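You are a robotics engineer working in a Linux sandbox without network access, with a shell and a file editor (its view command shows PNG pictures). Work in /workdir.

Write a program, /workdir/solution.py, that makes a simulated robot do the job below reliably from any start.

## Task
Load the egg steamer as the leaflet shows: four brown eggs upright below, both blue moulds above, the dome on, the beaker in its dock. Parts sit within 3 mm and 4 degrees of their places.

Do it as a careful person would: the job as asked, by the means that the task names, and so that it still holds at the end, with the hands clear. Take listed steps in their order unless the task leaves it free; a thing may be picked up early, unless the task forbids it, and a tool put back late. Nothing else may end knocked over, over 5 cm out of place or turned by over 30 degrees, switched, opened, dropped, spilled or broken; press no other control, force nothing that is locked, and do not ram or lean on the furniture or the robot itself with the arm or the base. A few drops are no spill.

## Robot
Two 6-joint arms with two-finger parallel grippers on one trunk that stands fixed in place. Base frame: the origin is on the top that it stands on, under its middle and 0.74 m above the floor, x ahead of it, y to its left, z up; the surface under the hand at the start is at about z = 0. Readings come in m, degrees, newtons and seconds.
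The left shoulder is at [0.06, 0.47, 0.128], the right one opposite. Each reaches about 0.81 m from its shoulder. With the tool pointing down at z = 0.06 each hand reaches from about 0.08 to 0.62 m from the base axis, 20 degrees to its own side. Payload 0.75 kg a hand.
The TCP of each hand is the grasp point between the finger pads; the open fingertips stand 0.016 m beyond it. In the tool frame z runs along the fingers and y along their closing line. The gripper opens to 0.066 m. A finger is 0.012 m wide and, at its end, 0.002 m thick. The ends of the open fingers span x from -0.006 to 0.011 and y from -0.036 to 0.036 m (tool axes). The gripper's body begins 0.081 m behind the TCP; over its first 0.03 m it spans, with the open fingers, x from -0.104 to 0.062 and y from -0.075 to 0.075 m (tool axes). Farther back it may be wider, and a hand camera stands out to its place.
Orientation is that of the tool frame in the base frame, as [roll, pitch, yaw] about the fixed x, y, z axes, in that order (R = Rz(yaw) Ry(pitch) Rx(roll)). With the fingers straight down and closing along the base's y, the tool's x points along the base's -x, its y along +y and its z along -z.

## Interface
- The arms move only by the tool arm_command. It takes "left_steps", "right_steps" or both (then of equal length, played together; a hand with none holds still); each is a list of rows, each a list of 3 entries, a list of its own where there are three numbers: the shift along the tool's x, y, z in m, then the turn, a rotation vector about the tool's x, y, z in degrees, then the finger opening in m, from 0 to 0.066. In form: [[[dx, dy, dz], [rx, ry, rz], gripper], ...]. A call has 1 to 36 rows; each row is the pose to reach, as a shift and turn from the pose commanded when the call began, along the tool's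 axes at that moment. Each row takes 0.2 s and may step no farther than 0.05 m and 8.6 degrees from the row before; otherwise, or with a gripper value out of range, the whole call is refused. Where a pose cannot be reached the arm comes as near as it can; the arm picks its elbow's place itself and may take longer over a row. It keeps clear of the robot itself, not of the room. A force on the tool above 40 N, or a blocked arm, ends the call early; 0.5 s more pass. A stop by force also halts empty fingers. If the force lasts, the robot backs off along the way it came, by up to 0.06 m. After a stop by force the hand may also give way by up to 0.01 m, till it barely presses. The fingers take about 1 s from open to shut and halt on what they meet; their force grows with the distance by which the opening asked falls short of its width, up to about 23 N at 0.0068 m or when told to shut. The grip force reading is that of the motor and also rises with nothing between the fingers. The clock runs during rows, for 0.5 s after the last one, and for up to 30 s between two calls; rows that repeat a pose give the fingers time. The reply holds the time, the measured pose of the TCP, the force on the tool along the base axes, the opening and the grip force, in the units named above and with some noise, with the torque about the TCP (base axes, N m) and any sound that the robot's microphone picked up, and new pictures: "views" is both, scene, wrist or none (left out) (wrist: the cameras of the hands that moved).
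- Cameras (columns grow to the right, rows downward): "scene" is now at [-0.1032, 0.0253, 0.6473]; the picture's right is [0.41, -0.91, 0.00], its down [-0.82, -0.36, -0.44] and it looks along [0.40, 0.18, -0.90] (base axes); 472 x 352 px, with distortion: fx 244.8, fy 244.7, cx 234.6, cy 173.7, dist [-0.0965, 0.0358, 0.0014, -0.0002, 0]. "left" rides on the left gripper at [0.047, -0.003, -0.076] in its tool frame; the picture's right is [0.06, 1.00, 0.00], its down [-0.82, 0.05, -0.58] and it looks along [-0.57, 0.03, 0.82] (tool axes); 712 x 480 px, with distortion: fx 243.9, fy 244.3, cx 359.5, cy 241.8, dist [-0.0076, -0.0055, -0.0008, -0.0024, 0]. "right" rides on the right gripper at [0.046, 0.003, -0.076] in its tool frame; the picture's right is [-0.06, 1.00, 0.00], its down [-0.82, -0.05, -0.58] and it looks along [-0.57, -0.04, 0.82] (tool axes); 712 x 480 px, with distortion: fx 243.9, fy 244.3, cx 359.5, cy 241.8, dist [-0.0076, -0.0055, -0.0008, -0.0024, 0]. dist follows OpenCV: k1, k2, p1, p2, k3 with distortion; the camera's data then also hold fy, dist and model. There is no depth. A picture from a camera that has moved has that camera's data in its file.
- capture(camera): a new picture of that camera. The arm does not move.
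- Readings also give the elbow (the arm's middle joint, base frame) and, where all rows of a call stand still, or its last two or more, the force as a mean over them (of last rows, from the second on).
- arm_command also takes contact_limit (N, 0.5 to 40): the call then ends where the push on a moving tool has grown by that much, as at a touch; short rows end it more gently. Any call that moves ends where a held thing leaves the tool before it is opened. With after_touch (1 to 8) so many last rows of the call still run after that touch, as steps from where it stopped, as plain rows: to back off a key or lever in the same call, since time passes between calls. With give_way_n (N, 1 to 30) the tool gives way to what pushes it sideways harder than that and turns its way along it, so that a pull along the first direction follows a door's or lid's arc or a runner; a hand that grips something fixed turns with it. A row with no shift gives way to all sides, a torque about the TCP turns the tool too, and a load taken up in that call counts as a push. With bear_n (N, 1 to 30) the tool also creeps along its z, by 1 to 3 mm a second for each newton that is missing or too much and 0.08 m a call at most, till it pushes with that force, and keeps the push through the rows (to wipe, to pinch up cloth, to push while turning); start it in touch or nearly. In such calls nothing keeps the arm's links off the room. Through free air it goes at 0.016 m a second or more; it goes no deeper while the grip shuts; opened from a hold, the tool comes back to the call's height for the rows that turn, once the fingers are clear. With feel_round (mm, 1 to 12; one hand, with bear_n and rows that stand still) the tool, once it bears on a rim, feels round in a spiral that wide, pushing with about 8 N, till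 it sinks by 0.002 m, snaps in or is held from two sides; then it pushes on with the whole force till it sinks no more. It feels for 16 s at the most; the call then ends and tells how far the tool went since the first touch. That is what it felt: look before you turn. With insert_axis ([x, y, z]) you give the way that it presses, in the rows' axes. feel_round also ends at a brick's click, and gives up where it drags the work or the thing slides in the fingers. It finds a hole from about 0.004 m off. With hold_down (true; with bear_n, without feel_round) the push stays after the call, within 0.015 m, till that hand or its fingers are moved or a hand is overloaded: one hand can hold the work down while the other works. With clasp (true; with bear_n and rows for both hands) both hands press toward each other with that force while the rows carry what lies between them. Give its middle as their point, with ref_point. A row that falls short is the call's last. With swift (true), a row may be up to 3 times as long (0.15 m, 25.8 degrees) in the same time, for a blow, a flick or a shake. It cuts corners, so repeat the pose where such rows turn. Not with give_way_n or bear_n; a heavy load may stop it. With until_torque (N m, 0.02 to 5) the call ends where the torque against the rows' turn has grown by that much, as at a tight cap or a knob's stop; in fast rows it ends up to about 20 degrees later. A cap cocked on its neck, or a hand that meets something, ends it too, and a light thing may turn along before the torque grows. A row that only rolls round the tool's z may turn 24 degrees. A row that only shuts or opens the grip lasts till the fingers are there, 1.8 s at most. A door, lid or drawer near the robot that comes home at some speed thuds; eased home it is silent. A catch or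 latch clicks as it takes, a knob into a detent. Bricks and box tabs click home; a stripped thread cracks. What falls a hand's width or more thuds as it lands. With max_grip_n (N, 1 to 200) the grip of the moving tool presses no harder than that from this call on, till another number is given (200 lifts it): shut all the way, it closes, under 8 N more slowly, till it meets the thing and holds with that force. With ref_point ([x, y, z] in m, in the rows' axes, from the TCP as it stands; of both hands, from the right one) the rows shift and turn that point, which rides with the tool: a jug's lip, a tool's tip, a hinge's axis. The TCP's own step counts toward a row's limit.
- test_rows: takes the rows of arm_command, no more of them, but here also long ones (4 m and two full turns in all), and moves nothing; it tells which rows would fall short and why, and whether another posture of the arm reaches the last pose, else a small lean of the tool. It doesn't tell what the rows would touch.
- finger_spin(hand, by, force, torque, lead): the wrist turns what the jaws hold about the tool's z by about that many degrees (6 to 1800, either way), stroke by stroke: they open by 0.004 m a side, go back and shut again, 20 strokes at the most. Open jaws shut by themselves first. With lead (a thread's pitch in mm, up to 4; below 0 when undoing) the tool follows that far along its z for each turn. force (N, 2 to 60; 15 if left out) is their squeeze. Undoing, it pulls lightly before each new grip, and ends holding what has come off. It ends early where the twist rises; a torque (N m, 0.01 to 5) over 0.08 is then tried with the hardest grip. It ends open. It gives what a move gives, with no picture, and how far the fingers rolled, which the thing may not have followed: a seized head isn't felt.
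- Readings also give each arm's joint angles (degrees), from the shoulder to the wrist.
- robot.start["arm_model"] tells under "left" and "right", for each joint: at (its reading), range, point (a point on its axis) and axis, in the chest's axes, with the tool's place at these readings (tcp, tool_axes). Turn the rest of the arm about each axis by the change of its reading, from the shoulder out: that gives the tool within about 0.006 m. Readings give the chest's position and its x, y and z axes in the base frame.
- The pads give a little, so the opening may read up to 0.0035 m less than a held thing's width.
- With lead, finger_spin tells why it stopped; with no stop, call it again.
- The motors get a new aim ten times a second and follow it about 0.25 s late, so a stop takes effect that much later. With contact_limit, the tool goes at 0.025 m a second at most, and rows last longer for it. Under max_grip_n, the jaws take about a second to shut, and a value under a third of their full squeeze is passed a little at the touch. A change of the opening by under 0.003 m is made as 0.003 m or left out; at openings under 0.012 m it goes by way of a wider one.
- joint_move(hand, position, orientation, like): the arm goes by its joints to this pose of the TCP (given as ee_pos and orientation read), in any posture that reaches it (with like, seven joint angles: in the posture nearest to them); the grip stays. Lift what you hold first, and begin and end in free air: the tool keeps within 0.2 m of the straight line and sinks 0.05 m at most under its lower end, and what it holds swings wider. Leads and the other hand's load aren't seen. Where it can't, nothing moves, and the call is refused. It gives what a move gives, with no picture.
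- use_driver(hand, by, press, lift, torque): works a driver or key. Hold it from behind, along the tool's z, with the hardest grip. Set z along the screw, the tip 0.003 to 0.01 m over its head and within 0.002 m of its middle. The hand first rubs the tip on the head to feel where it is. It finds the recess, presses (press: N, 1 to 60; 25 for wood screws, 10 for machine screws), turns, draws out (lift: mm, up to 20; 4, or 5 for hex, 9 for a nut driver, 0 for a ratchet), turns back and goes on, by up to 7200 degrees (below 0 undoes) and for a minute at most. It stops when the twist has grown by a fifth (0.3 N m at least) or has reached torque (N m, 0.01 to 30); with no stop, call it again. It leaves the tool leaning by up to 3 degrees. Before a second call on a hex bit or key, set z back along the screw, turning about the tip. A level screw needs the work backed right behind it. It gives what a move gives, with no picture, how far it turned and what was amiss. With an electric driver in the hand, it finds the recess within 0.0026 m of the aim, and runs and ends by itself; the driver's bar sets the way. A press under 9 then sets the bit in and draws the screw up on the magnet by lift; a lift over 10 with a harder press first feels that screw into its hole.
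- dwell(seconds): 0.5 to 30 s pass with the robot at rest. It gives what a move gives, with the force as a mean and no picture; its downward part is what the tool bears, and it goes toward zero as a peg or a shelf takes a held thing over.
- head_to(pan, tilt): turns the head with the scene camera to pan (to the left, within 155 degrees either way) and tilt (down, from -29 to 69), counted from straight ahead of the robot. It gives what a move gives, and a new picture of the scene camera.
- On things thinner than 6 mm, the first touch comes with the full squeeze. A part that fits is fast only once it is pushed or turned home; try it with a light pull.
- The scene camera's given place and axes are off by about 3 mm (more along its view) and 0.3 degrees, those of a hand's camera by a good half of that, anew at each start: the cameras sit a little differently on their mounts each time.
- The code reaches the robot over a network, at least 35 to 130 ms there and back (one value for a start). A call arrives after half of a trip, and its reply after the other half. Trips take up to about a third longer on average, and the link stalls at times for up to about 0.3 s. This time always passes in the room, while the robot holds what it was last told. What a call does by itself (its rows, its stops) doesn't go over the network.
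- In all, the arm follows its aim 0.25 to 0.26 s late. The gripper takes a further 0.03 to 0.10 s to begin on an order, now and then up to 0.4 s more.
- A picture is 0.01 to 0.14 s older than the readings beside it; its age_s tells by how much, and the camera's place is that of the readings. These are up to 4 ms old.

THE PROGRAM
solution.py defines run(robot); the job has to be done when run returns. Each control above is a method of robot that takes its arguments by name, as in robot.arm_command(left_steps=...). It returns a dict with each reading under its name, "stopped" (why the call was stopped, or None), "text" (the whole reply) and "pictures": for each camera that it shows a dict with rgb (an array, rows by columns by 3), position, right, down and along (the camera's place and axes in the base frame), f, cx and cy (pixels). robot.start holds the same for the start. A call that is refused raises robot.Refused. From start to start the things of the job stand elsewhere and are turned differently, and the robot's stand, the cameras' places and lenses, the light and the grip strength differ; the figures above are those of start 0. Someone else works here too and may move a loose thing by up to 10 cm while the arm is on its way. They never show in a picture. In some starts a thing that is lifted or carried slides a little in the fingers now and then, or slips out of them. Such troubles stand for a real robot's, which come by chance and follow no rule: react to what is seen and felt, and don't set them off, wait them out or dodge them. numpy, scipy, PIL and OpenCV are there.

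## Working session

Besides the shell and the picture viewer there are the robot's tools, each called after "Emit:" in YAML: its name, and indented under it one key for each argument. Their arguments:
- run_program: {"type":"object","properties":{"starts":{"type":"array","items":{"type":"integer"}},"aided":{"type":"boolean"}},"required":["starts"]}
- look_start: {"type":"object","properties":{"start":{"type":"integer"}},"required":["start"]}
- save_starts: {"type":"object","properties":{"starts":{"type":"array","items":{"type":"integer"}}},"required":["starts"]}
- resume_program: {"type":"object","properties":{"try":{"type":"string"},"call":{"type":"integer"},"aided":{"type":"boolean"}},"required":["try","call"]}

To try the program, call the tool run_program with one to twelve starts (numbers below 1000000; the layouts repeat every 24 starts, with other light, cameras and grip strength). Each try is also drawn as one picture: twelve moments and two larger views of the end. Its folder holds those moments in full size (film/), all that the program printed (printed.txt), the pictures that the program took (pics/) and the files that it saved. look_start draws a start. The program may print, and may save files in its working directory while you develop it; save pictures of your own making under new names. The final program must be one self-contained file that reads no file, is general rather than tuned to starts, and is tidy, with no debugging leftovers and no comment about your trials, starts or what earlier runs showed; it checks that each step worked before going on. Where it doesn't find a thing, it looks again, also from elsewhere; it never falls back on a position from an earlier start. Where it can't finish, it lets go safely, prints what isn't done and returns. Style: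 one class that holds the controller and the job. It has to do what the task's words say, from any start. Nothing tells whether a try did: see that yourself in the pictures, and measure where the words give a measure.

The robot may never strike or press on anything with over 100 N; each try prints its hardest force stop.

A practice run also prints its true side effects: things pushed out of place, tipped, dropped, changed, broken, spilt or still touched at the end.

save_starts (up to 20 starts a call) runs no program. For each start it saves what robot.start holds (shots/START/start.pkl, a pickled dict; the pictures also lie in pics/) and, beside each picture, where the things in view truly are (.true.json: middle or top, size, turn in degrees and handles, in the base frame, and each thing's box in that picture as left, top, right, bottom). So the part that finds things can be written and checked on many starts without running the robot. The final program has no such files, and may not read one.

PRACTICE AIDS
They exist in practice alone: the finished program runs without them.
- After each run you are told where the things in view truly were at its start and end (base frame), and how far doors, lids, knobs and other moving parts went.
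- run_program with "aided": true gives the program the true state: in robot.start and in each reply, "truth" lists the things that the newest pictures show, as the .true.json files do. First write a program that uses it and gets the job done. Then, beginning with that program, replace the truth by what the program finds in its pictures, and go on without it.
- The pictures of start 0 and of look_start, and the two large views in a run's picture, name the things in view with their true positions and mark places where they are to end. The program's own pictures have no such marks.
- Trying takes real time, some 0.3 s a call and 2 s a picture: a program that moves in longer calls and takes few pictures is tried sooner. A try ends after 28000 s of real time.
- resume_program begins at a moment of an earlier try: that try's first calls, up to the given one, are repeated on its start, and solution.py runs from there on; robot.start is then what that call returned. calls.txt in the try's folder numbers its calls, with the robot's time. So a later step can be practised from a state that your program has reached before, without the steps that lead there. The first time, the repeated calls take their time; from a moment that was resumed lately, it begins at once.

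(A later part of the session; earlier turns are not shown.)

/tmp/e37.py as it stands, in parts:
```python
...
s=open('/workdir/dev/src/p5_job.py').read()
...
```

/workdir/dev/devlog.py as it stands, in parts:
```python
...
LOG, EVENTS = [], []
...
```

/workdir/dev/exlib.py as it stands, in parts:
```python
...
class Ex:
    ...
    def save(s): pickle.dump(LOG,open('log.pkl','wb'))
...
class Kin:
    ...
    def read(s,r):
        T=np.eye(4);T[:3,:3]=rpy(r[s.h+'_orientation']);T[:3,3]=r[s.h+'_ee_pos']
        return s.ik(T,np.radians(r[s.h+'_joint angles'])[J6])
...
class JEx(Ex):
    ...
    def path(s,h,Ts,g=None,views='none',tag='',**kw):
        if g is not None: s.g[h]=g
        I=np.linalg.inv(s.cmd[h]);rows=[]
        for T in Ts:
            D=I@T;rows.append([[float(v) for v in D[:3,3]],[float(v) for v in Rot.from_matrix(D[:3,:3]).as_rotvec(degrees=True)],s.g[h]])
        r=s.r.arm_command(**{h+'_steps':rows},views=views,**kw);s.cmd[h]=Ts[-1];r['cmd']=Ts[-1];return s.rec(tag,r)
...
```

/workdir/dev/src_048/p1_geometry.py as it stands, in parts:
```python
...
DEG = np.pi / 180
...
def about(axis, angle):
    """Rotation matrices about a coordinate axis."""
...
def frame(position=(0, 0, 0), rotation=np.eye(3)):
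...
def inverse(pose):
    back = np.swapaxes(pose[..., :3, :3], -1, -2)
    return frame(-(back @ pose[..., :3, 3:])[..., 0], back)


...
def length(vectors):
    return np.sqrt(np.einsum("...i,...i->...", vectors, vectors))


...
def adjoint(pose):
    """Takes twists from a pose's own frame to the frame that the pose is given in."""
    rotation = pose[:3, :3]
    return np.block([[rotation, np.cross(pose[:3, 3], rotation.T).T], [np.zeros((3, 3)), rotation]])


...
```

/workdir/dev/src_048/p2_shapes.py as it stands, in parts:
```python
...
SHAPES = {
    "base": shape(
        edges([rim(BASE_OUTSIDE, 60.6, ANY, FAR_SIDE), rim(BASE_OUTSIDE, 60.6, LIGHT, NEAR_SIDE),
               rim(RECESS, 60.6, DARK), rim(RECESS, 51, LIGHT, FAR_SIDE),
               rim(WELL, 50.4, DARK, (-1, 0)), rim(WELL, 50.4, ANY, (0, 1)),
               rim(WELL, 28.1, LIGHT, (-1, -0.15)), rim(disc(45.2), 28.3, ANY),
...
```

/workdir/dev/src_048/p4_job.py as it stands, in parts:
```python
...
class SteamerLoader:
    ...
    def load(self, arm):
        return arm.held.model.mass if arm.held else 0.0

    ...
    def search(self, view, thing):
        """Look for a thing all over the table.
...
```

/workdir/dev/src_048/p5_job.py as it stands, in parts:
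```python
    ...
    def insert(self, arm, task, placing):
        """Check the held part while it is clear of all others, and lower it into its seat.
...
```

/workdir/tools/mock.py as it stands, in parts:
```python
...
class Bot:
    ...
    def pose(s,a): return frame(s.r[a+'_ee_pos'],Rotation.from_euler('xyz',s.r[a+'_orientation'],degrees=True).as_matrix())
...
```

```bash
cd /workdir/tools; cat > /tmp/s54.py <<'E'
import sys; sys.path.insert(0,'/workdir/tools')
from rp import *
import glob,os,re,collections
np.set_printoptions(precision=2,suppress=True,linewidth=200)
cnt=collections.Counter();rows=[]
for d in sorted(glob.glob('/workdir/runs/04[0478]*')):
    tr=open(d+'/trace.txt').read().splitlines();R=load(os.path.basename(d))
    for l in tr:
        m=re.search(r'see ([lr]) (egg|mould|beaker|dome|tier|rack|pan)(\*?) (\w+) (.*?)\[.*true \[(.*?)\] tilt (\d+)',l)
        if m:
            z=float(m[6].split()[2]);where='held' if m[3] else 'seat' if z>dict(egg=60,mould=100,beaker=36,dome=100,tier=90,rack=70,pan=30)[m[2]] else 'table'
            cnt[m[2],where,m[4]]+=1
            if m[4]=='None' and where=='seat': print(os.path.basename(d),l[:150])
    for e in R.EV:
        if e['ev']=='fit' and e['kind']=='egg' and e['arm']:
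            c=(e['place']@SHAPES['egg'].middle)[:3,3];ts=[t for t in R.LOG[e['call']][2].get('truth',[]) if 'brown egg' in t['name'] and length(t['centre']-c)<.012]
            if not ts or ts[0]['tilt']>0: continue
            f=e['fit'];P=e['camera']@f.pose
            A=f.slopes@adjoint(inverse(P@SHAPES['egg'].middle@inverse(P)@P)@P)  if 0 else f.slopes
            # free solution in a level frame at the middle: x = towards the camera
            mid=(P@SHAPES['egg'].middle)[:3,3];s=e['camera'][:3,3]-mid;F=frame(mid,about(Z,np.arctan2(s[1],s[0])))
            A=f.slopes@adjoint(inverse(P)@F);t0=np.r_[0,0,0,np.cross((0,0,1),(inverse(F)@P)[:3,Z])]
            W=np.diag(1/np.r_[.03,.03,.03,30*DEG,4*DEG,.1*DEG]**2);H=A.T@A+W
            t=np.linalg.solve(H,A.T@(f.pulls+A@t0));q=(f.pose@SHAPES['egg'].middle)[:3,3]
            rows.append((2 if e['held'] else 1*(c[2]>.05),t[3]/DEG,t[4]/DEG,np.sqrt(np.linalg.inv(H)[3,3])/DEG,length(s),np.arcsin(s[2]/length(s))/DEG,q[0]/q[2],q[1]/q[2],np.arctan2(s[1],s[0]),f.count,int(d.split('start')[1])))
for k in sorted(cnt): print(k,cnt[k],end='; ')
rows=np.array(rows);np.save('/tmp/eggrows.npy',rows);print()
for w in range(3):
    r=rows[rows[:,0]==w];print(w,len(r),'mean',r[:,1:8].mean(0),'sd',r[:,1:8].std(0))
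    A=np.c_[np.ones(len(r)),r[:,6],r[:,7],np.cos(r[:,8]),np.sin(r[:,8])];c=np.linalg.lstsq(A,r[:,1],rcond=None)[0];print('   fit',c,(r[:,1]-A@c).std())
    for a,b in((0,45),(45,55),(55,62),(62,90)):
        k=(r[:,5]>a)&(r[:,5]<=b);print('   el',a,b,k.sum(),r[k,1].std() if k.any() else '')
E
python /tmp/s54.py
```

```text
040_start74 [101 t160]    see l rack None n19 m0.85 s2 [ 0.3  0.2  0.2 -0.1 -0.   0.3] | true [387. 160.  75.] tilt 0 est-true [-6.  -3.1  0.5]
040_start74 [129 t202]    see l rack None n13 m0.90 s2 [-0.2 -0.4  0.1 -0.2 -0.  -0.1] | true [388. 159.  75.] tilt 0 est-true [-6.7 -2.2  0.5]
040_start74 [135 t212]    see l rack None n23 m0.96 s7 [-0.3 -1.  -0.5 -0.2  0.2  0.2] | true [388. 159.  75.] tilt 0 est-true [-6.7 -2.3  0.5]
040_start74 [204 t314]    see l rack None n12 m0.99 s4 [ 1.2  0.2  1.4 -0.  -0.2  0.2] | true [387. 160.  75.] tilt 0 est-true [-5.8 -3.4  0.3]
040_start75 [134 t202]    see l rack None n19 m0.91 s2 [ 0.3  0.3  0.1  0.1 -0.4 -0.1] | true [391. 151.  75.] tilt 0 est-true [0.6 0.7 0.5]
040_start75 [165 t250]    see l rack None n27 m0.49 s11 [ 0.  -0.9 -0.9  0.2 -0.5 -0.7] | true [391. 152.  75.] tilt 0 est-true [ 0.5 -0.1  0.4]
040_start75 [177 t266]    see l rack None n22 m0.96 s21 [ 1.9  0.5  5.  -0.9 -0.7 -0. ] | true [391. 152.  75.] tilt 0 est-true [ 0.5 -0.3  0.4]
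040_start75 [190 t286]    see l tier None n16 m0.80 s2 [-1.4  0.1  0.2 -0.2  0.4 -0.1] | true [392. 150.  99.] tilt 0 est-true [ 0.6  1.1 -1.3]
040_start75 [233 t346]    see l rack None n13 m0.99 s1 [-0.5 -0.1 -0.6 -0.   0.1 -0.1] | true [391. 152.  75.] tilt 0 est-true [ 0.5 -0.1  0.4]
040_start76 [155 t244]    see l rack None n13 m0.85 s2 [-0.1 -0.2 -0.   0.3  0.1  0. ] | true [371. 148.  75.] tilt 0 est-true [1.5 0.5 0.4]
040_start76 [174 t271]    see l rack None n24 m0.99 s23 [ 2.  -0.3  4.4 -0.7 -0.2  0.6] | true [371. 148.  75.] tilt 0 est-true [1.3 0.7 0.4]
040_start77 [147 t239]    see l rack None n73 m0.72 s21 [ 0.8 -1.6  2.1 -0.7 -0.9  0.1] | true [400. 283.  75.] tilt 0 est-true [3.1 2.2 0.4]
040_start78 [141 t218]    see l rack None n65 m0.60 s22 [ 0.3 -1.5  1.9 -0.6 -0.7  0.1] | true [356. 174.  75.] tilt 0 est-true [-2.6  0.1  0.5]
040_start78 [250 t364]    see l rack None n14 m0.87 s1 [-0.5 -0.2 -0.3 -0.1  0.  -0. ] | true [356. 174.  75.] tilt 0 est-true [-2.3  0.1  0.4]
040_start79 [153 t227]    see l rack None n17 m0.87 s1 [-0.  -0.   0.   0.2  0.1  0. ] | true [335. 271.  75.] tilt 0 est-true [4.1 3.2 0.2]
040_start79 [220 t326]    see l rack None n18 m0.87 s17 [-1.   1.6  0.3  0.5  0.3 -0. ] | true [335. 271.  75.] tilt 0 est-true [4.2 3.1 0.2]
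040_start79 [224 t330]    see l rack None n19 m0.90 s7 [-0.9 -1.2 -1.2 -0.3  0.1 -0.1] | true [335. 271.  75.] tilt 0 est-true [4.2 3.1 0.2]
040_start79 [228 t335]    see l rack None n17 m0.98 s1 [-0.6 -0.3 -0.6 -0.1  0.1 -0.1] | true [335. 271.  75.] tilt 0 est-true [4.2 3.1 0.2]
040_start80 [98 t154]    see l rack None n34 m0.89 s17 n35 m0.93 s1 [-2.2 -0.6 -0.2 -0.  -0.  -0.5] | true [351. 255.  75.] tilt 0 est-true [-1.8  0.7  0.2]
040_start80 [100 t156]    see l rack None n35 m0.91 s18 n37 m0.93 s4 [-1.3  0.6  1.2  0.5 -0.4 -0.2] | true [350. 255.  75.] tilt 0 est-true [-0.9  0.7  0.2]
040_start80 [104 t160]    see l rack None n29 m0.91 s20 n34 m0.94 s1 [-2.   0.8  0.5 -0.1 -0.1 -0. ] | true [351. 255.  75.] tilt 0 est-true [-1.9  0.7  0.2]
040_start80 [108 t165]    see l rack None n72 m0.62 s27 [-1.8  1.3  1.4  0.5  0.  -0.1] | true [351. 255.  75.] tilt 0 est-true [-1.9  0.7  0.2]
040_start80 [110 t170]    see l rack None n57 m0.77 s23 [-2.3  0.3  0.5  0.1  0.1 -0.5] | true [351. 255.  75.] tilt 0 est-true [-1.9  0.7  0.2]
040_start80 [155 t229]    see l rack None n20 m0.86 s6 [-0.5 -0.   0.5  0.2 -0.1 -0.2] | true [351. 255.  75.] tilt 0 est-true [-2.  -1.   0.2]
040_start80 [175 t255]    see l rack None n48 m0.56 s18 [-0.3  0.7  1.7  0.3 -0.   0.7] | true [350. 255.  75.] tilt 0 est-true [-1.2 -1.   0.2]
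040_start80 [199 t291]    see l rack None n20 m0.79 s5 [-0.4  0.   0.4  0.2 -0.1 -0.3] | true [350. 255.  75.] tilt 0 est-true [-1.2 -1.   0.2]
040_start81 [155 t232]    see l rack None n18 m0.90 s2 [-0.2 -0.   0.2  0.3 -0.1  0.1] | true [388. 213.  75.] tilt 0 est-true [-0.8 -2.1  0.4]
040_start81 [217 t322]    see l tier None n13 m0.58 s1 [ 0.2  0.4 -0.   0.4 -0.2  0. ] | true [388. 212.  99.] tilt 0 est-true [-0.8 -2.9 -0.7]
040_start81 [229 t341]    see l rack None n19 m0.85 s4 [-1.1 -0.7 -1.  -0.2  0.2 -0.1] | true [388. 213.  75.] tilt 0 est-true [-0.5 -2.3  0.4]
040_start83 [84 t130]    see l rack None n15 m0.99 s1 [ 0.2  0.1  0.2 -0.  -0.2  0.2] | true [390. 251.  75.] tilt 0 est-true [-1.5  3.   0.3]
040_start83 [93 t138]    see l rack None n12 m1.00 s2 [ 0.4  0.2  0.3 -0.1 -0.2  0.2] | true [390. 251.  75.] tilt 0 est-true [-1.6  3.1  0.3]
040_start83 [151 t225]    see l rack None n16 m0.91 s4 [ 0.3  0.2  0.1 -0.3 -0.1 -0.3] | true [390. 251.  75.] tilt 0 est-true [-1.7  3.2  0.4]
040_start84 [85 t147]    see l rack None n53 m0.72 s21 [-3.4  0.8  0.5  0.3  0.5 -0.5] | true [338. 124.  75.] tilt 0 est-true [19.7 12.5  0.2]
040_start84 [87 t148]    see l rack None n38 m0.71 s14 [-0.4  2.7  1.1  0.5  0.9 -0.4] | true [338. 124.  75.] tilt 0 est-true [19.7 12.4  0.2]
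040_start84 [135 t214]    see l rack None n19 m0.91 s2 [ 0.3  0.4  0.2 -0.1 -0.2 -0.1] | true [337. 124.  75.] tilt 0 est-true [20.6 12.3  0. ]
040_start84 [180 t269]    see l rack None n37 m0.92 s10 [-0.8 -0.3  0.1  0.2 -0.1 -0.4] | true [338. 122.  75.] tilt 0 est-true [19.4 14.2  0.1]
040_start84 [182 t274]    see l rack None n21 m0.94 s8 [-0.9  0.2  0.2  0.1  0.2 -0.4] | true [338. 122.  75.] tilt 0 est-true [19.5 14.3  0.1]
040_start84 [187 t280]    see l rack None n35 m0.82 s9 [ 0.3  1.   1.2  0.2  0.2 -0. ] | true [338. 122.  75.] tilt 0 est-true [19.4 14.2  0.1]
040_start84 [217 t327]    see l rack None n28 m0.85 s11 [ 0.1  1.   0.9  0.1 -0.4  0. ] | true [337. 123.  75.] tilt 0 est-true [20.3 13.1  0.1]
040_start84 [221 t331]    see l rack None n18 m0.91 s1 [-0.2  0.  -0.1  0.   0.1  0. ] | true [337. 123.  75.] tilt 0 est-true [20.3 13.1  0.1]
040_start84 [343 t521]    see l tier None n14 m0.89 s2 [-0.8  1.5  0.7  0.4  0.2  0.2] | true [338. 123.  99.] tilt 0 est-true [19.1 13.3 -1.4]
040_start84 [358 t569]    see l tier None n13 m0.97 s0 [-0.6 -1.1  0.5  0.1  0.1  0.5] | true [338. 123.  99.] tilt 0 est-true [17.  12.6 -0.7]
040_start85 [186 t267]    see l rack None n20 m0.74 s6 [-0.2  0.2  0.  -0.6 -0.2 -0.2] | true [384. 157.  75.] tilt 0 est-true [-2.7 -0.7  0.6]
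040_start85 [251 t354]    see l tier None n16 m0.58 s2 [-0.1 -0.1  0.4  0.2  0.3  0. ] | true [384. 157.  99.] tilt 0 est-true [-2.8 -0.5 -0.8]
040_start85 [253 t356]    see l tier None n16 m0.43 s5 [ 0.1  0.6  0.   0.9 -0.2  0.1] | true [384. 157.  99.] tilt 0 est-true [-2.7 -0.5 -0.8]
044_start49 [143 t227]    see l rack None n68 m0.70 s23 [ 0.2 -1.6  1.5 -0.8 -0.7  0. ] | true [381. 262.  75.] tilt 0 est-true [ 0.7 -0.2  0.3]
044_start49 [182 t281]    see l rack None n17 m0.98 s3 [-1.8 -0.6 -0.2 -0.  -0.2  0.1] | true [380. 262.  75.] tilt 0 est-true [ 1.5 -0.2  0.2]
044_start66 [226 t390]    see l tier None n17 m0.91 s1 [ 0.8  0.2  0.3  0.  -0.2 -0. ] | true [400. 320.  99.] tilt 0 est-true [ 3.6 -1.9 -1.1]
044_start66 [228 t392]    see l tier None n16 m0.96 s1 [ 1.1 -0.2 -0.   0.1 -0.2  0. ] | true [400. 320.  99.] tilt 0 est-true [ 3.5 -1.8 -1.1]
044_start76 [138 t236]    see l rack None n49 m0.69 s32 [ 0.6 -1.3  2.4 -0.9 -1.1  0.2] | true [372. 149.  75.] tilt 0 est-true [ 1.  -1.4  0.4]
044_start76 [165 t266]    see l rack None n12 m0.78 s2 [-0.4  0.5  0.1  0.1  0.  -0.1] | true [372. 148.  75.] tilt 0 est-true [ 0.9 -0.4  0.4]
044_start76 [204 t321]    see l tier None n20 m0.45 s12 [ 0.3 -1.  -1.8 -1.6 -0.7  0.1] | true [372. 147.  99.] tilt 0 est-true [ 0.4 -0.  -1.8]
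044_start76 [238 t373]    see l rack None n18 m0.99 s1 [-0.7 -0.2 -0.6 -0.   0.1 -0.1] | true [372. 148.  75.] tilt 0 est-true [ 0.8 -0.1  0.3]
044_start77 [157 t251]    see l rack None n18 m0.85 s2 [-0.2 -0.3  0.3 -0.2  0.4 -0.1] | true [347. 261.  75.] tilt 0 est-true [3.7 2.1 0.2]
044_start77 [224 t359]    see l rack None n20 m0.55 s7 [-0.3 -0.3 -0.4 -0.1  0.  -0.6] | true [347. 261.  75.] tilt 0 est-true [3.2 2.3 0.2]
044_start77 [228 t364]    see l rack None n20 m0.85 s6 [ 0.9  1.2 -1.   0.3 -0.1  0. ] | true [347. 261.  75.] tilt 0 est-true [3.2 2.3 0.2]
044_start77 [232 t369]    see l rack None n17 m0.91 s2 [-0.9 -0.3  1.  -0.   0.1  0. ] | true [347. 261.  75.] tilt 0 est-true [3.2 2.3 0.2]
044_start82 [100 t176]    see l rack None n16 m0.81 s0 [ 0.1 -0.1  0.1  0.1 -0.1 -0.1] | true [370. 261.  75.] tilt 0 est-true [-5.   1.7  0.3]
044_start86 [232 t402]    see l rack None n25 m0.51 s26 [-0.1  0.7 -2.5 -0.4  0.1 -1.4] | true [381. 253.  75.] tilt 0 est-true [-0.5 -0.3  0.5]
044_start86 [257 t445]    see l rack None n20 m0.56 s29 [-0.1 -0.9 -0.2 -0.1 -0.   1.3] | true [381. 253.  75.] tilt 0 est-true [-0.4 -0.3  0.5]
044_start86 [265 t455]    see l rack None n16 m0.95 s2 [-0.6 -0.2 -0.7 -0.   0.1 -0.2] | true [381. 253.  75.] tilt 0 est-true [-0.4 -0.3  0.5]
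044_start88 [128 t213]    see l rack None n19 m0.85 s1 [ 0.1  0.3  0.2  0.1  0.2 -0. ] | true [372. 161.  75.] tilt 0 est-true [-0.2 -0.2  0.4]
044_start88 [170 t277]    see l rack None n24 m0.98 s22 [-1.2  1.9  3.9  0.9  0.4  0.3] | true [372. 161.  75.] tilt 0 est-true [-0.3 -0.3  0.3]
044_start88 [219 t352]    see l rack None n19 m0.86 s1 [0.2 0.4 0.2 0.1 0.  0. ] | true [372. 161.  75.] tilt 0 est-true [-0.3 -0.4  0.3]
044_start88 [224 t357]    see l rack None n19 m0.47 s22 [-0.3 -0.  -0.5  0.3  0.1  1.1] | true [372. 161.  75.] tilt 0 est-true [-0.3 -0.4  0.3]
044_start88 [228 t362]    see l rack None n17 m0.91 s2 [ 0.8 -0.1  1.1 -0.2 -0.2 -0.1] | true [372. 161.  75.] tilt 0 est-true [-0.3 -0.4  0.3]
044_start92 [199 t318]    see l rack None n17 m0.98 s2 [ 2.   0.2 -0.4 -0.   0.2 -0.1] | true [347. 265.  75.] tilt 0 est-true [-5.4 -2.8  0.2]
044_start96 [239 t410]    see l rack None n16 m0.92 s2 [-0.3  0.2 -0.1 -0.1 -0.2  0.2] | true [367. 266.  75.] tilt 0 est-true [-1.4  1.9  0.6]
044_start96 [292 t512]    see l rack None n31 m0.84 s9 [ 0.2  0.1  0.2 -0.2 -0.2 -0.8] | true [366. 267.  75.] tilt 0 est-true [-1.4  1.6  0.5]
044_start96 [294 t517]    see l rack None n17 m0.89 s2 [-0.1  0.1 -0.3  0.1 -0.3 -0.2] | true [366. 267.  75.] tilt 0 est-true [-1.4  1.6  0.5]
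044_start96 [339 t590]    see l rack None n18 m0.87 s3 [ 0.   0.2  0.2 -0.4 -0.   0. ] | true [366. 267.  75.] tilt 0 est-true [-1.   1.9  0.2]
044_start96 [358 t618]    see l rack None n23 m0.83 s10 [-1.6 -2.2 -1.3 -0.1  0.7 -0.3] | true [366. 267.  75.] tilt 0 est-true [-1.   1.9  0.1]
044_start96 [417 t704]    see l rack None n14 m1.00 s0 [ 0.3  0.1 -0.3  0.  -0.1 -0. ] | true [366. 267.  75.] tilt 0 est-true [-1.   2.1  0.1]
044_start97 [148 t247]    see l rack None n31 m0.55 s14 [ 0.   1.7 -0.7 -1.5 -0.4  0.1] | true [380. 262.  75.] tilt 0 est-true [3.  1.2 0.4]
044_start97 [180 t300]    see l rack None n17 m0.94 s6 [-1.7 -1.6 -2.1  0.2 -0.2  0.1] | true [380. 263.  75.] tilt 0 est-true [2.8 0.1 0.3]
044_start97 [223 t364]    see l tier None n38 m0.58 s34 [-1.1  1.2 -2.   0.2  1.7 -0.1] | true [381. 262.  99.] tilt 0 est-true [ 2.1  1.3 -1.4]
044_start98 [146 t249]    see l rack None n63 m0.70 s29 [-0.2  1.5  1.7  0.8  1.1  0. ] | true [387. 159.  75.] tilt 0 est-true [-2.4 -0.9  0.5]
044_start98 [164 t273]    see l rack None n12 m0.79 s1 [-0.1 -0.4  0.2  0.   0.   0. ] | true [387. 159.  75.] tilt 0 est-true [-2.6 -0.9  0.4]
044_start98 [303 t625]    see l rack None n14 m0.65 s5 [-7.8 -1.4 -2.9 -0.2  0.1 -0. ] | true [387. 160.  75.] tilt 0 est-true [-1.3 -1.6 -0.1]
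044_start99 [136 t231]    see l rack None n17 m0.80 s5 [ 0.5  0.5  0.   0.   0.  -0.1] | true [390. 151.  75.] tilt 0 est-true [4.3 3.1 0.6]
044_start99 [142 t241]    see l rack None n34 m0.98 s9 [ 0.3  0.9  0.2  0.3 -0.2 -0.5] | true [390. 151.  75.] tilt 0 est-true [4.2 3.1 0.5]
044_start99 [165 t274]    see l rack None n13 m0.78 s6 [ 0.9  0.4 -0.3  0.3 -0.  -0. ] | true [390. 151.  75.] tilt 0 est-true [4.2 3.1 0.5]
044_start99 [169 t279]    see l rack None n33 m0.83 s10 [ 1.8 -0.5  0.5  0.7 -0.6  0.1] | true [390. 151.  75.] tilt 0 est-true [4.2 3.1 0.5]
044_start99 [171 t284]    see l rack None n18 m0.73 s3 [ 0.3  0.5  0.1  0.4  0.  -0.1] | true [390. 151.  75.] tilt 0 est-true [4.4 3.1 0.5]
047_start100 [176 t283]    see l rack None n21 m0.97 s25 [-1.2  0.9  4.3  0.9  1.   0. ] | true [371. 149.  75.] tilt 0 est-true [-0.4 -2.1  0.2]
047_start100 [258 t404]    see l tier None n18 m0.99 s0 [-0.2 -0.2 -0.4 -0.   0.  -0.1] | true [372. 148.  99.] tilt 0 est-true [-0.7 -2.8 -0.9]
047_start100 [294 t460]    see r rack None n12 m0.82 s3 [ 1.  -1.   0.5 -0.2 -0.   0.2] | true [371. 149.  75.] tilt 0 est-true [-0.5 -2.   0.2]
047_start101 [91 t148]    see l rack None n14 m0.48 s2 [-0.6  0.9  0.7 -0.2 -0.1  0.1] | true [349. 260.  75.] tilt 0 est-true [-1.  -2.2  0.6]
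047_start101 [93 t150]    see l rack None n13 m0.66 s1 [ 0.4  0.1 -0.2 -0.2 -0.   0.1] | true [349. 260.  75.] tilt 0 est-true [-1.  -2.2  0.6]
047_start101 [173 t272]    see l rack None n22 m0.97 s23 [ 1.9  0.   4.2 -0.6 -1.  -0.3] | true [348. 260.  75.] tilt 0 est-true [ 0.  -2.   0.3]
047_start101 [223 t349]    see l rack None n19 m0.78 s4 [-0.8 -0.2 -0.4  0.   0.2  0.4] | true [348. 260.  75.] tilt 0 est-true [-0.  -1.7  0.3]
047_start101 [227 t353]    see l rack None n19 m0.87 s2 [-0.6 -0.5 -0.2 -0.2  0.   0.2] | true [348. 260.  75.] tilt 0 est-true [-0.1 -1.7  0.3]
047_start103 [176 t257]    see l rack None n13 m0.51 s3 [-0.2 -1.4 -2.   0.2  0.4  0.1] | true [336. 272.  75.] tilt 0 est-true [4.2 0.8 0.3]
047_start103 [225 t331]    see l rack None n19 m0.70 s3 [-1.1 -0.6 -0.7 -0.1  0.1 -0.1] | true [336. 272.  75.] tilt 0 est-true [4.2 0.9 0.3]
047_start103 [233 t340]    see l rack None n19 m0.68 s2 [-0.5 -0.6 -0.4 -0.2  0.  -0.1] | true [336. 272.  75.] tilt 0 est-true [4.1 0.8 0.3]
047_start104 [116 t188]    see l rack None n41 m0.52 s13 [-1.8  2.5  0.8  0.9  0.2 -0.2] | true [350. 254.  75.] tilt 0 est-true [0.4 0.9 0.1]
047_start104 [118 t189]    see l rack None n41 m0.57 s11 [-1.5  2.2  0.7  0.7  0.1 -0.1] | true [350. 254.  75.] tilt 0 est-true [0.5 0.9 0.1]
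047_start104 [123 t196]    see l rack None n29 m0.61 s12 [-1.7  2.4  0.7  0.4  0.   0. ] | true [350. 254.  75.] tilt 0 est-true [0.5 0.9 0.1]
047_start105 [165 t266]    see l rack None n28 m0.68 s10 [-0.4  0.5  0.6 -0.2 -0.6 -0.4] | true [386. 212.  75.] tilt 0 est-true [ 0.6 -4.3  0.2]
047_start105 [169 t270]    see l rack None n12 m0.83 s4 [-0.1  1.   0.3  0.2 -0.4 -0.2] | true [386. 212.  75.] tilt 0 est-true [ 0.6 -4.3  0.2]
047_start105 [185 t292]    see l rack None n21 m0.82 s12 [ 0.9  0.   0.6 -0.6 -0.4 -0.2] | true [386. 213.  75.] tilt 0 est-true [ 0.6 -5.2  0.4]
047_start105 [206 t328]    see l rack None n27 m0.65 s7 [ 0.3  0.1  0.1 -0.1 -0.5 -0.5] | true [386. 213.  75.] tilt 0 est-true [ 0.6 -5.2  0.4]
047_start105 [210 t333]    see l rack None n19 m0.82 s6 [ 0.2  0.2  0.3 -0.2 -0.5 -0.4] | true [386. 213.  75.] tilt 0 est-true [ 0.6 -5.2  0.4]
047_start105 [229 t359]    see l rack None n21 m0.85 s8 [-0.  -0.8  0.7 -0.2  0.1  0.2] | true [387. 212.  75.] tilt 0 est-true [-0.4 -4.1  0.4]
047_start105 [262 t424]    see l rack None n17 m0.93 s5 [ 0.2 -0.4  0.3  0.  -0.2  0.3] | true [387. 212.  75.] tilt 0 est-true [-0.4 -4.1  0.4]
047_start105 [280 t450]    see l rack None n14 m0.76 s4 [ 0.8 -2.  -1.1  0.5 -0.4  0.1] | true [387. 212.  75.] tilt 0 est-true [-0.5 -4.   0.4]
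047_start105 [365 t583]    see l tier None n22 m0.83 s8 [ 1.3  1.   2.8  0.2 -0.1  0. ] | true [387. 213.  99.] tilt 0 est-true [ 1.  -5.6 -0.3]
047_start106 [88 t141]    see l rack None n12 m0.98 s1 [-0.2 -0.6 -0.1  0.1 -0.3 -0. ] | true [371. 260.  75.] tilt 0 est-true [-5.   2.2  0.3]
047_start106 [90 t142]    see l rack None n12 m0.98 s1 [ 0.1 -0.6 -0.1 -0.1 -0.  -0. ] | true [371. 260.  75.] tilt 0 est-true [-4.9  2.1  0.3]
047_start106 [132 t205]    see l rack None n38 m0.64 s14 [ 0.1  0.  -0.3  0.2  0.1  0.8] | true [370. 260.  75.] tilt 0 est-true [-3.8  2.5  0.1]
047_start107 [70 t107]    see l rack None n14 m0.91 s1 [-0.2  0.1  0.1 -0.3  0.3 -0. ] | true [390. 252.  75.] tilt 0 est-true [-2.4  4.  -0.4]
047_start107 [156 t234]    see l rack None n18 m0.86 s4 [-0.1  0.2  0.3 -0.2 -0.3 -0.3] | true [390. 252.  75.] tilt 0 est-true [-2.8  4.   0.2]
047_start107 [174 t258]    see l rack None n14 m0.71 s4 [ 0.1 -2.4 -0.6  0.5 -0.3 -0.1] | true [390. 252.  75.] tilt 0 est-true [-2.8  4.1  0.2]
047_start108 [135 t208]    see l rack None n39 m0.91 s12 n38 m0.94 s1 [-0.3  0.9  0.3 -0.2 -0.1  0.2] | true [383. 151.  75.] tilt 0 est-true [-1.3 -3.8  0. ]
047_start108 [161 t243]    see l rack None n12 m0.77 s3 [-0.4  0.5  0.4 -0.3 -0.   0. ] | true [384. 151.  75.] tilt 0 est-true [-2.5 -3.9  0. ]
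047_start109 [159 t247]    see l rack None n18 m0.96 s3 [-0.5 -0.1  0.1  0.1 -0.  -0.2] | true [384. 158.  75.] tilt 0 est-true [0.1 1.8 0.6]
047_start109 [215 t327]    see l tier None n16 m0.42 s1 [-0.1 -0.   0.2  0.3  0.1  0.1] | true [384. 157.  99.] tilt 0 est-true [-0.2  1.8 -0.6]
047_start110 [173 t273]    see l rack None n14 m0.88 s1 [-0.2  1.5 -0.6 -0.   0.3  0. ] | true [380. 252.  75.] tilt 0 est-true [2.  2.4 0.3]
047_start82 [89 t142]    see l rack None n12 m0.91 s1 [-0.  -1.2 -0.3 -0.1 -0.1  0. ] | true [371. 261.  75.] tilt 0 est-true [-5.   1.7  0.3]
047_start82 [91 t143]    see l rack None n12 m0.99 s1 [ 0.  -0.8 -0.1 -0.  -0.2 -0. ] | true [371. 261.  75.] tilt 0 est-true [-4.9  1.7  0.3]
048_start102 [236 t372]    see l rack None n15 m0.93 s1 [ 0.4  0.1 -0.3  0.1 -0.  -0.1] | true [357. 174.  75.] tilt 0 est-true [-2.  -0.2  0.5]
048_start111 [129 t230]    see l rack None n17 m0.86 s2 [ 0.5 -0.3 -0.1  0.  -0.1 -0. ] | true [348. 159.  75.] tilt 0 est-true [-1.1  4.4  0.3]
048_start111 [159 t280]    see l rack None n13 m0.92 s0 [-0.1 -0.5 -0.6  0.  -0.2 -0. ] | true [348. 159.  75.] tilt 0 est-true [-1.4  4.5  0.3]
048_start111 [220 t367]    see l rack None n14 m0.89 s1 [-0.  -0.2 -0.2 -0.  -0.  -0.2] | true [348. 159.  75.] tilt 0 est-true [-1.6  4.7  0.3]
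048_start111 [315 t511]    see r tier None n18 m0.35 s0 [ 0.2 -0.2  0.1 -0.1 -0.1 -0. ] | true [348. 160.  99.] tilt 0 est-true [-3.   1.2 -0.7]
048_start112 [60 t117]    see l rack None n15 m0.47 s9 [ 0.5 -1.7 -1.7  0.8  1.   0.1] | true [371. 160.  75.] tilt 0 est-true [ 1.2  2.4 -0.7]
048_start112 [62 t119]    see l rack None n12 m0.95 s4 [ 1.1 -0.9  0.7  0.1 -0.4  0. ] | true [371. 160.  75.] tilt 0 est-true [ 1.1  2.3 -0.7]
048_start112 [69 t126]    see l rack None n12 m0.93 s4 [ 1.1 -1.1  0.7  0.  -0.4  0.1] | true [371. 160.  75.] tilt 0 est-true [ 1.1  2.2 -0.7]
048_start112 [181 t302]    see l rack None n17 m0.97 s2 [ 0.3  0.3 -0.  -0.  -0.1 -0.2] | true [371. 160.  75.] tilt 0 est-true [1.3 1.5 0.3]
048_start112 [348 t547]    see r tier None n16 m0.52 s1 [-0.4 -0.1 -0.4  0.2  0.   0. ] | true [370. 161.  99.] tilt 0 est-true [ 2.2 -0.1 -0.7]
048_start114 [133 t231]    see l rack None n15 m0.81 s2 [-0.4 -0.5  0.3 -0.1  0.  -0.1] | true [399. 320.  75.] tilt 0 est-true [4.3 1.9 0.1]
048_start114 [159 t272]    see l rack None n18 m0.96 s3 [-0.2  0.   0.2 -0.3  0.1  0.2] | true [399. 320.  75.] tilt 0 est-true [4.3 1.7 0. ]
048_start114 [177 t297]    see l rack None n13 m0.80 s1 [-0.6  0.2 -0.7 -0.3  0.   0. ] | true [399. 320.  75.] tilt 0 est-true [ 4.3  1.7 -0. ]
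048_start114 [193 t322]    see l tier None n13 m0.87 s0 [-0.1 -0.3  0.3  0.1 -0.   0. ] | true [399. 320.  99.] tilt 0 est-true [ 4.3  1.4 -0.5]
048_start115 [129 t217]    see l rack None n12 m0.87 s4 [0.2 0.8 0.1 0.3 0.3 0.1] | true [368. 151.  75.] tilt 0 est-true [2.  1.5 0.4]
048_start115 [160 t266]    see l rack None n13 m0.92 s3 [ 0.1  0.5  0.  -0.2 -0.3 -0.1] | true [368. 151.  75.] tilt 0 est-true [2.  1.4 0.4]
048_start115 [164 t273]    see l rack None n26 m0.55 s28 [-0.7  0.5  0.5  0.2 -0.1 -1.2] | true [368. 151.  75.] tilt 0 est-true [2.  1.4 0.4]
048_start115 [228 t371]    see l rack None n19 m0.99 s2 [-0.8 -0.3 -0.6 -0.1  0.2 -0.1] | true [368. 151.  75.] tilt 0 est-true [2.1 1.6 0.3]
048_start115 [233 t376]    see l rack None n19 m0.88 s5 [-1.1 -0.  -0.7  0.   0.3 -0.3] | true [368. 151.  75.] tilt 0 est-true [2.1 1.5 0.3]
048_start115 [237 t382]    see l rack None n18 m0.91 s2 [-0.8 -0.3 -1.1 -0.   0.1 -0.1] | true [368. 151.  75.] tilt 0 est-true [2.1 1.5 0.3]
048_start116 [177 t284]    see l rack None n15 m0.80 s2 [-0.9 -0.9 -0.2 -0.3  0.3  0.1] | true [347. 267.  75.] tilt 0 est-true [-1.3  1.8  0.4]
048_start117 [162 t264]    see l rack None n12 m0.81 s0 [ 0.1 -0.1  0.1 -0.   0.  -0.1] | true [363. 157.  75.] tilt 0 est-true [-3.7  3.1  0.3]
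048_start117 [211 t339]    see l rack None n18 m0.89 s5 [ 1.2  0.6 -0.9  0.1 -0.2  0.3] | true [363. 157.  75.] tilt 0 est-true [-3.7  3.3  0.3]
048_start117 [215 t343]    see l rack None n16 m0.93 s4 [ 1.   0.3 -0.7  0.  -0.1  0.2] | true [363. 157.  75.] tilt 0 est-true [-3.6  3.3  0.3]
048_start117 [219 t347]    see l rack None n16 m0.91 s2 [-0.9 -0.2  1.   0.   0.2  0.1] | true [363. 157.  75.] tilt 0 est-true [-3.6  3.2  0.3]
048_start118 [178 t296]    see l rack None n16 m0.97 s0 [-0.1  0.   0.1  0.   0.1  0.1] | true [355. 196.  75.] tilt 0 est-true [2.3 0.4 0.3]
048_start119 [176 t305]    see l rack None n18 m0.86 s2 [-0.6  0.2 -0.5  0.3 -0.  -0. ] | true [356. 141.  75.] tilt 0 est-true [ 5.3 -0.5  0.4]
048_start119 [178 t306]    see l rack None n12 m0.88 s2 [-0.4 -0.1 -0.4  0.2 -0.3  0. ] | true [356. 141.  75.] tilt 0 est-true [ 5.3 -0.5  0.4]
048_start119 [191 t324]    see l rack None n27 m0.95 s15 n26 m0.96 s2 [-0.6 -1.5 -0.9  0.2 -0.  -0.5] | true [356. 141.  75.] tilt 0 est-true [5.5 0.5 0.6]
048_start119 [234 t392]    see l rack None n18 m0.99 s7 [ 1.6 -2.5  3.2 -0.8 -0.5  0.3] | true [356. 142.  75.] tilt 0 est-true [ 4.8 -0.7  0.4]
048_start120 [157 t321]    see l rack None n20 m0.63 s9 [-0.4 -1.3 -0.1  0.1  0.3 -0.2] | true [366. 266.  75.] tilt 0 est-true [2.1 2.1 0.1]
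048_start120 [204 t430]    see l rack None n17 m0.69 s1 [-0.1 -0.3  0.  -0.  -0.2  0.2] | true [367. 266.  75.] tilt 0 est-true [ 1.1  2.6 -0.2]
048_start120 [234 t476]    see l rack None n17 m0.75 s2 [-0.3  0.1  0.2 -0.2  0.1 -0.1] | true [366. 266.  75.] tilt 0 est-true [ 2.2  2.8 -0.2]
048_start120 [252 t503]    see l rack None n14 m0.81 s1 [-0.1  0.2 -0.1  0.3 -0.2  0.3] | true [366. 266.  75.] tilt 0 est-true [ 2.2  2.8 -0.1]
048_start82 [60 t103]    see l rack None n13 m0.96 s2 [-0.1 -1.3  0.1  0.1  0.   0. ] | true [371. 260.  75.] tilt 0 est-true [-4.2  2.3 -0.1]
048_start82 [62 t105]    see l rack None n12 m0.99 s1 [-0.3 -0.5  0.2  0.  -0.2 -0. ] | true [371. 260.  75.] tilt 0 est-true [-4.1  2.4 -0.1]
048_start82 [131 t213]    see l egg None n40 m0.91 s11 [ 0.9  8.  -3.  11.8  5.5  0.2] | true [345. 296.  66.] tilt 10 est-true [-7.5 -0.5  2.4]
048_start82 [133 t218]    see l egg None n40 m0.97 s11 [ 1.1  7.1 -3.6 10.9  3.1  0.1] | true [345. 296.  66.] tilt 10 est-true [-7.5 -0.5  2.4]
('beaker', 'held', 'None') 1; ('beaker', 'held', 'True') 154; ('beaker', 'seat', 'True') 45; ('beaker', 'table', 'False') 1; ('beaker', 'table', 'True') 171; ('dome', 'held', 'True') 146; ('dome', 'seat', 'False') 1; ('dome', 'seat', 'True') 45; ('dome', 'table', 'None') 13; ('dome', 'table', 'True') 196; ('egg', 'held', 'False') 1; ('egg', 'held', 'None') 56; ('egg', 'held', 'True') 577; ('egg', 'seat', 'None') 2; ('egg', 'seat', 'True') 429; ('egg', 'table', 'False') 5; ('egg', 'table', 'None') 13; ('egg', 'table', 'True') 782; ('mould', 'held', 'None') 3; ('mould', 'held', 'True') 279; ('mould', 'seat', 'False') 1; ('mould', 'seat', 'True') 104; ('mould', 'table', 'None') 14; ('mould', 'table', 'True') 357; ('pan', 'held', 'True') 152; ('pan', 'seat', 'True') 48; ('pan', 'table',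 'True') 168; ('rack', 'held', 'False') 1; ('rack', 'held', 'None') 1; ('rack', 'held', 'True') 190; ('rack', 'seat', 'False') 1; ('rack', 'seat', 'None') 140; ('rack', 'seat', 'True') 1054; ('rack', 'table', 'False') 3; ('rack', 'table', 'True') 145; ('tier', 'held', 'False') 1; ('tier', 'held', 'True') 186; ('tier', 'seat', 'False') 1; ('tier', 'seat', 'None') 16; ('tier', 'seat', 'True') 552; ('tier', 'table', 'False') 5; ('tier', 'table', 'True') 152; 
0 737 mean [ 0.02 -0.81  0.76  0.12 63.7  -0.01 -0.23] sd [0.69 1.67 0.28 0.03 8.54 0.08 0.11]
   fit [0.15 0.05 0.44 0.21 0.08] 0.684650886758948
   el 0 45 39 0.3935973669198209
   el 45 55 81 0.46383463142856324
   el 55 62 82 0.6238317455502749
   el 62 90 535 0.7099062788427387
1 155 mean [ 0.04 -0.18  1.06  0.14 70.86 -0.01 -0.38] sd [1.12 1.84 0.35 0.01 6.61 0.11 0.16]
   fit [-1.02 -1.48 -1.38 -0.71  0.5 ] 1.036537485479163
   el 0 45 1 0.0
   el 45 55 4 0.33924530061119335
   el 55 62 4 0.39225856064134945
   el 62 90 146 1.1356714670370438
2 260 mean [-0.02 -1.28  0.62  0.1  59.05 -0.   -0.13] sd [0.91 1.96 0.14 0.   7.84 0.01 0.02]
   fit [ 0.67 -3.39  4.07  0.04 -0.27] 0.8999890243290838
   el 0 45 24 1.226766620588547
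   el 45 55 20 0.9947058795084394
   el 55 62 88 0.7979354468063815
   el 62 90 128 0.8860721451855581
```

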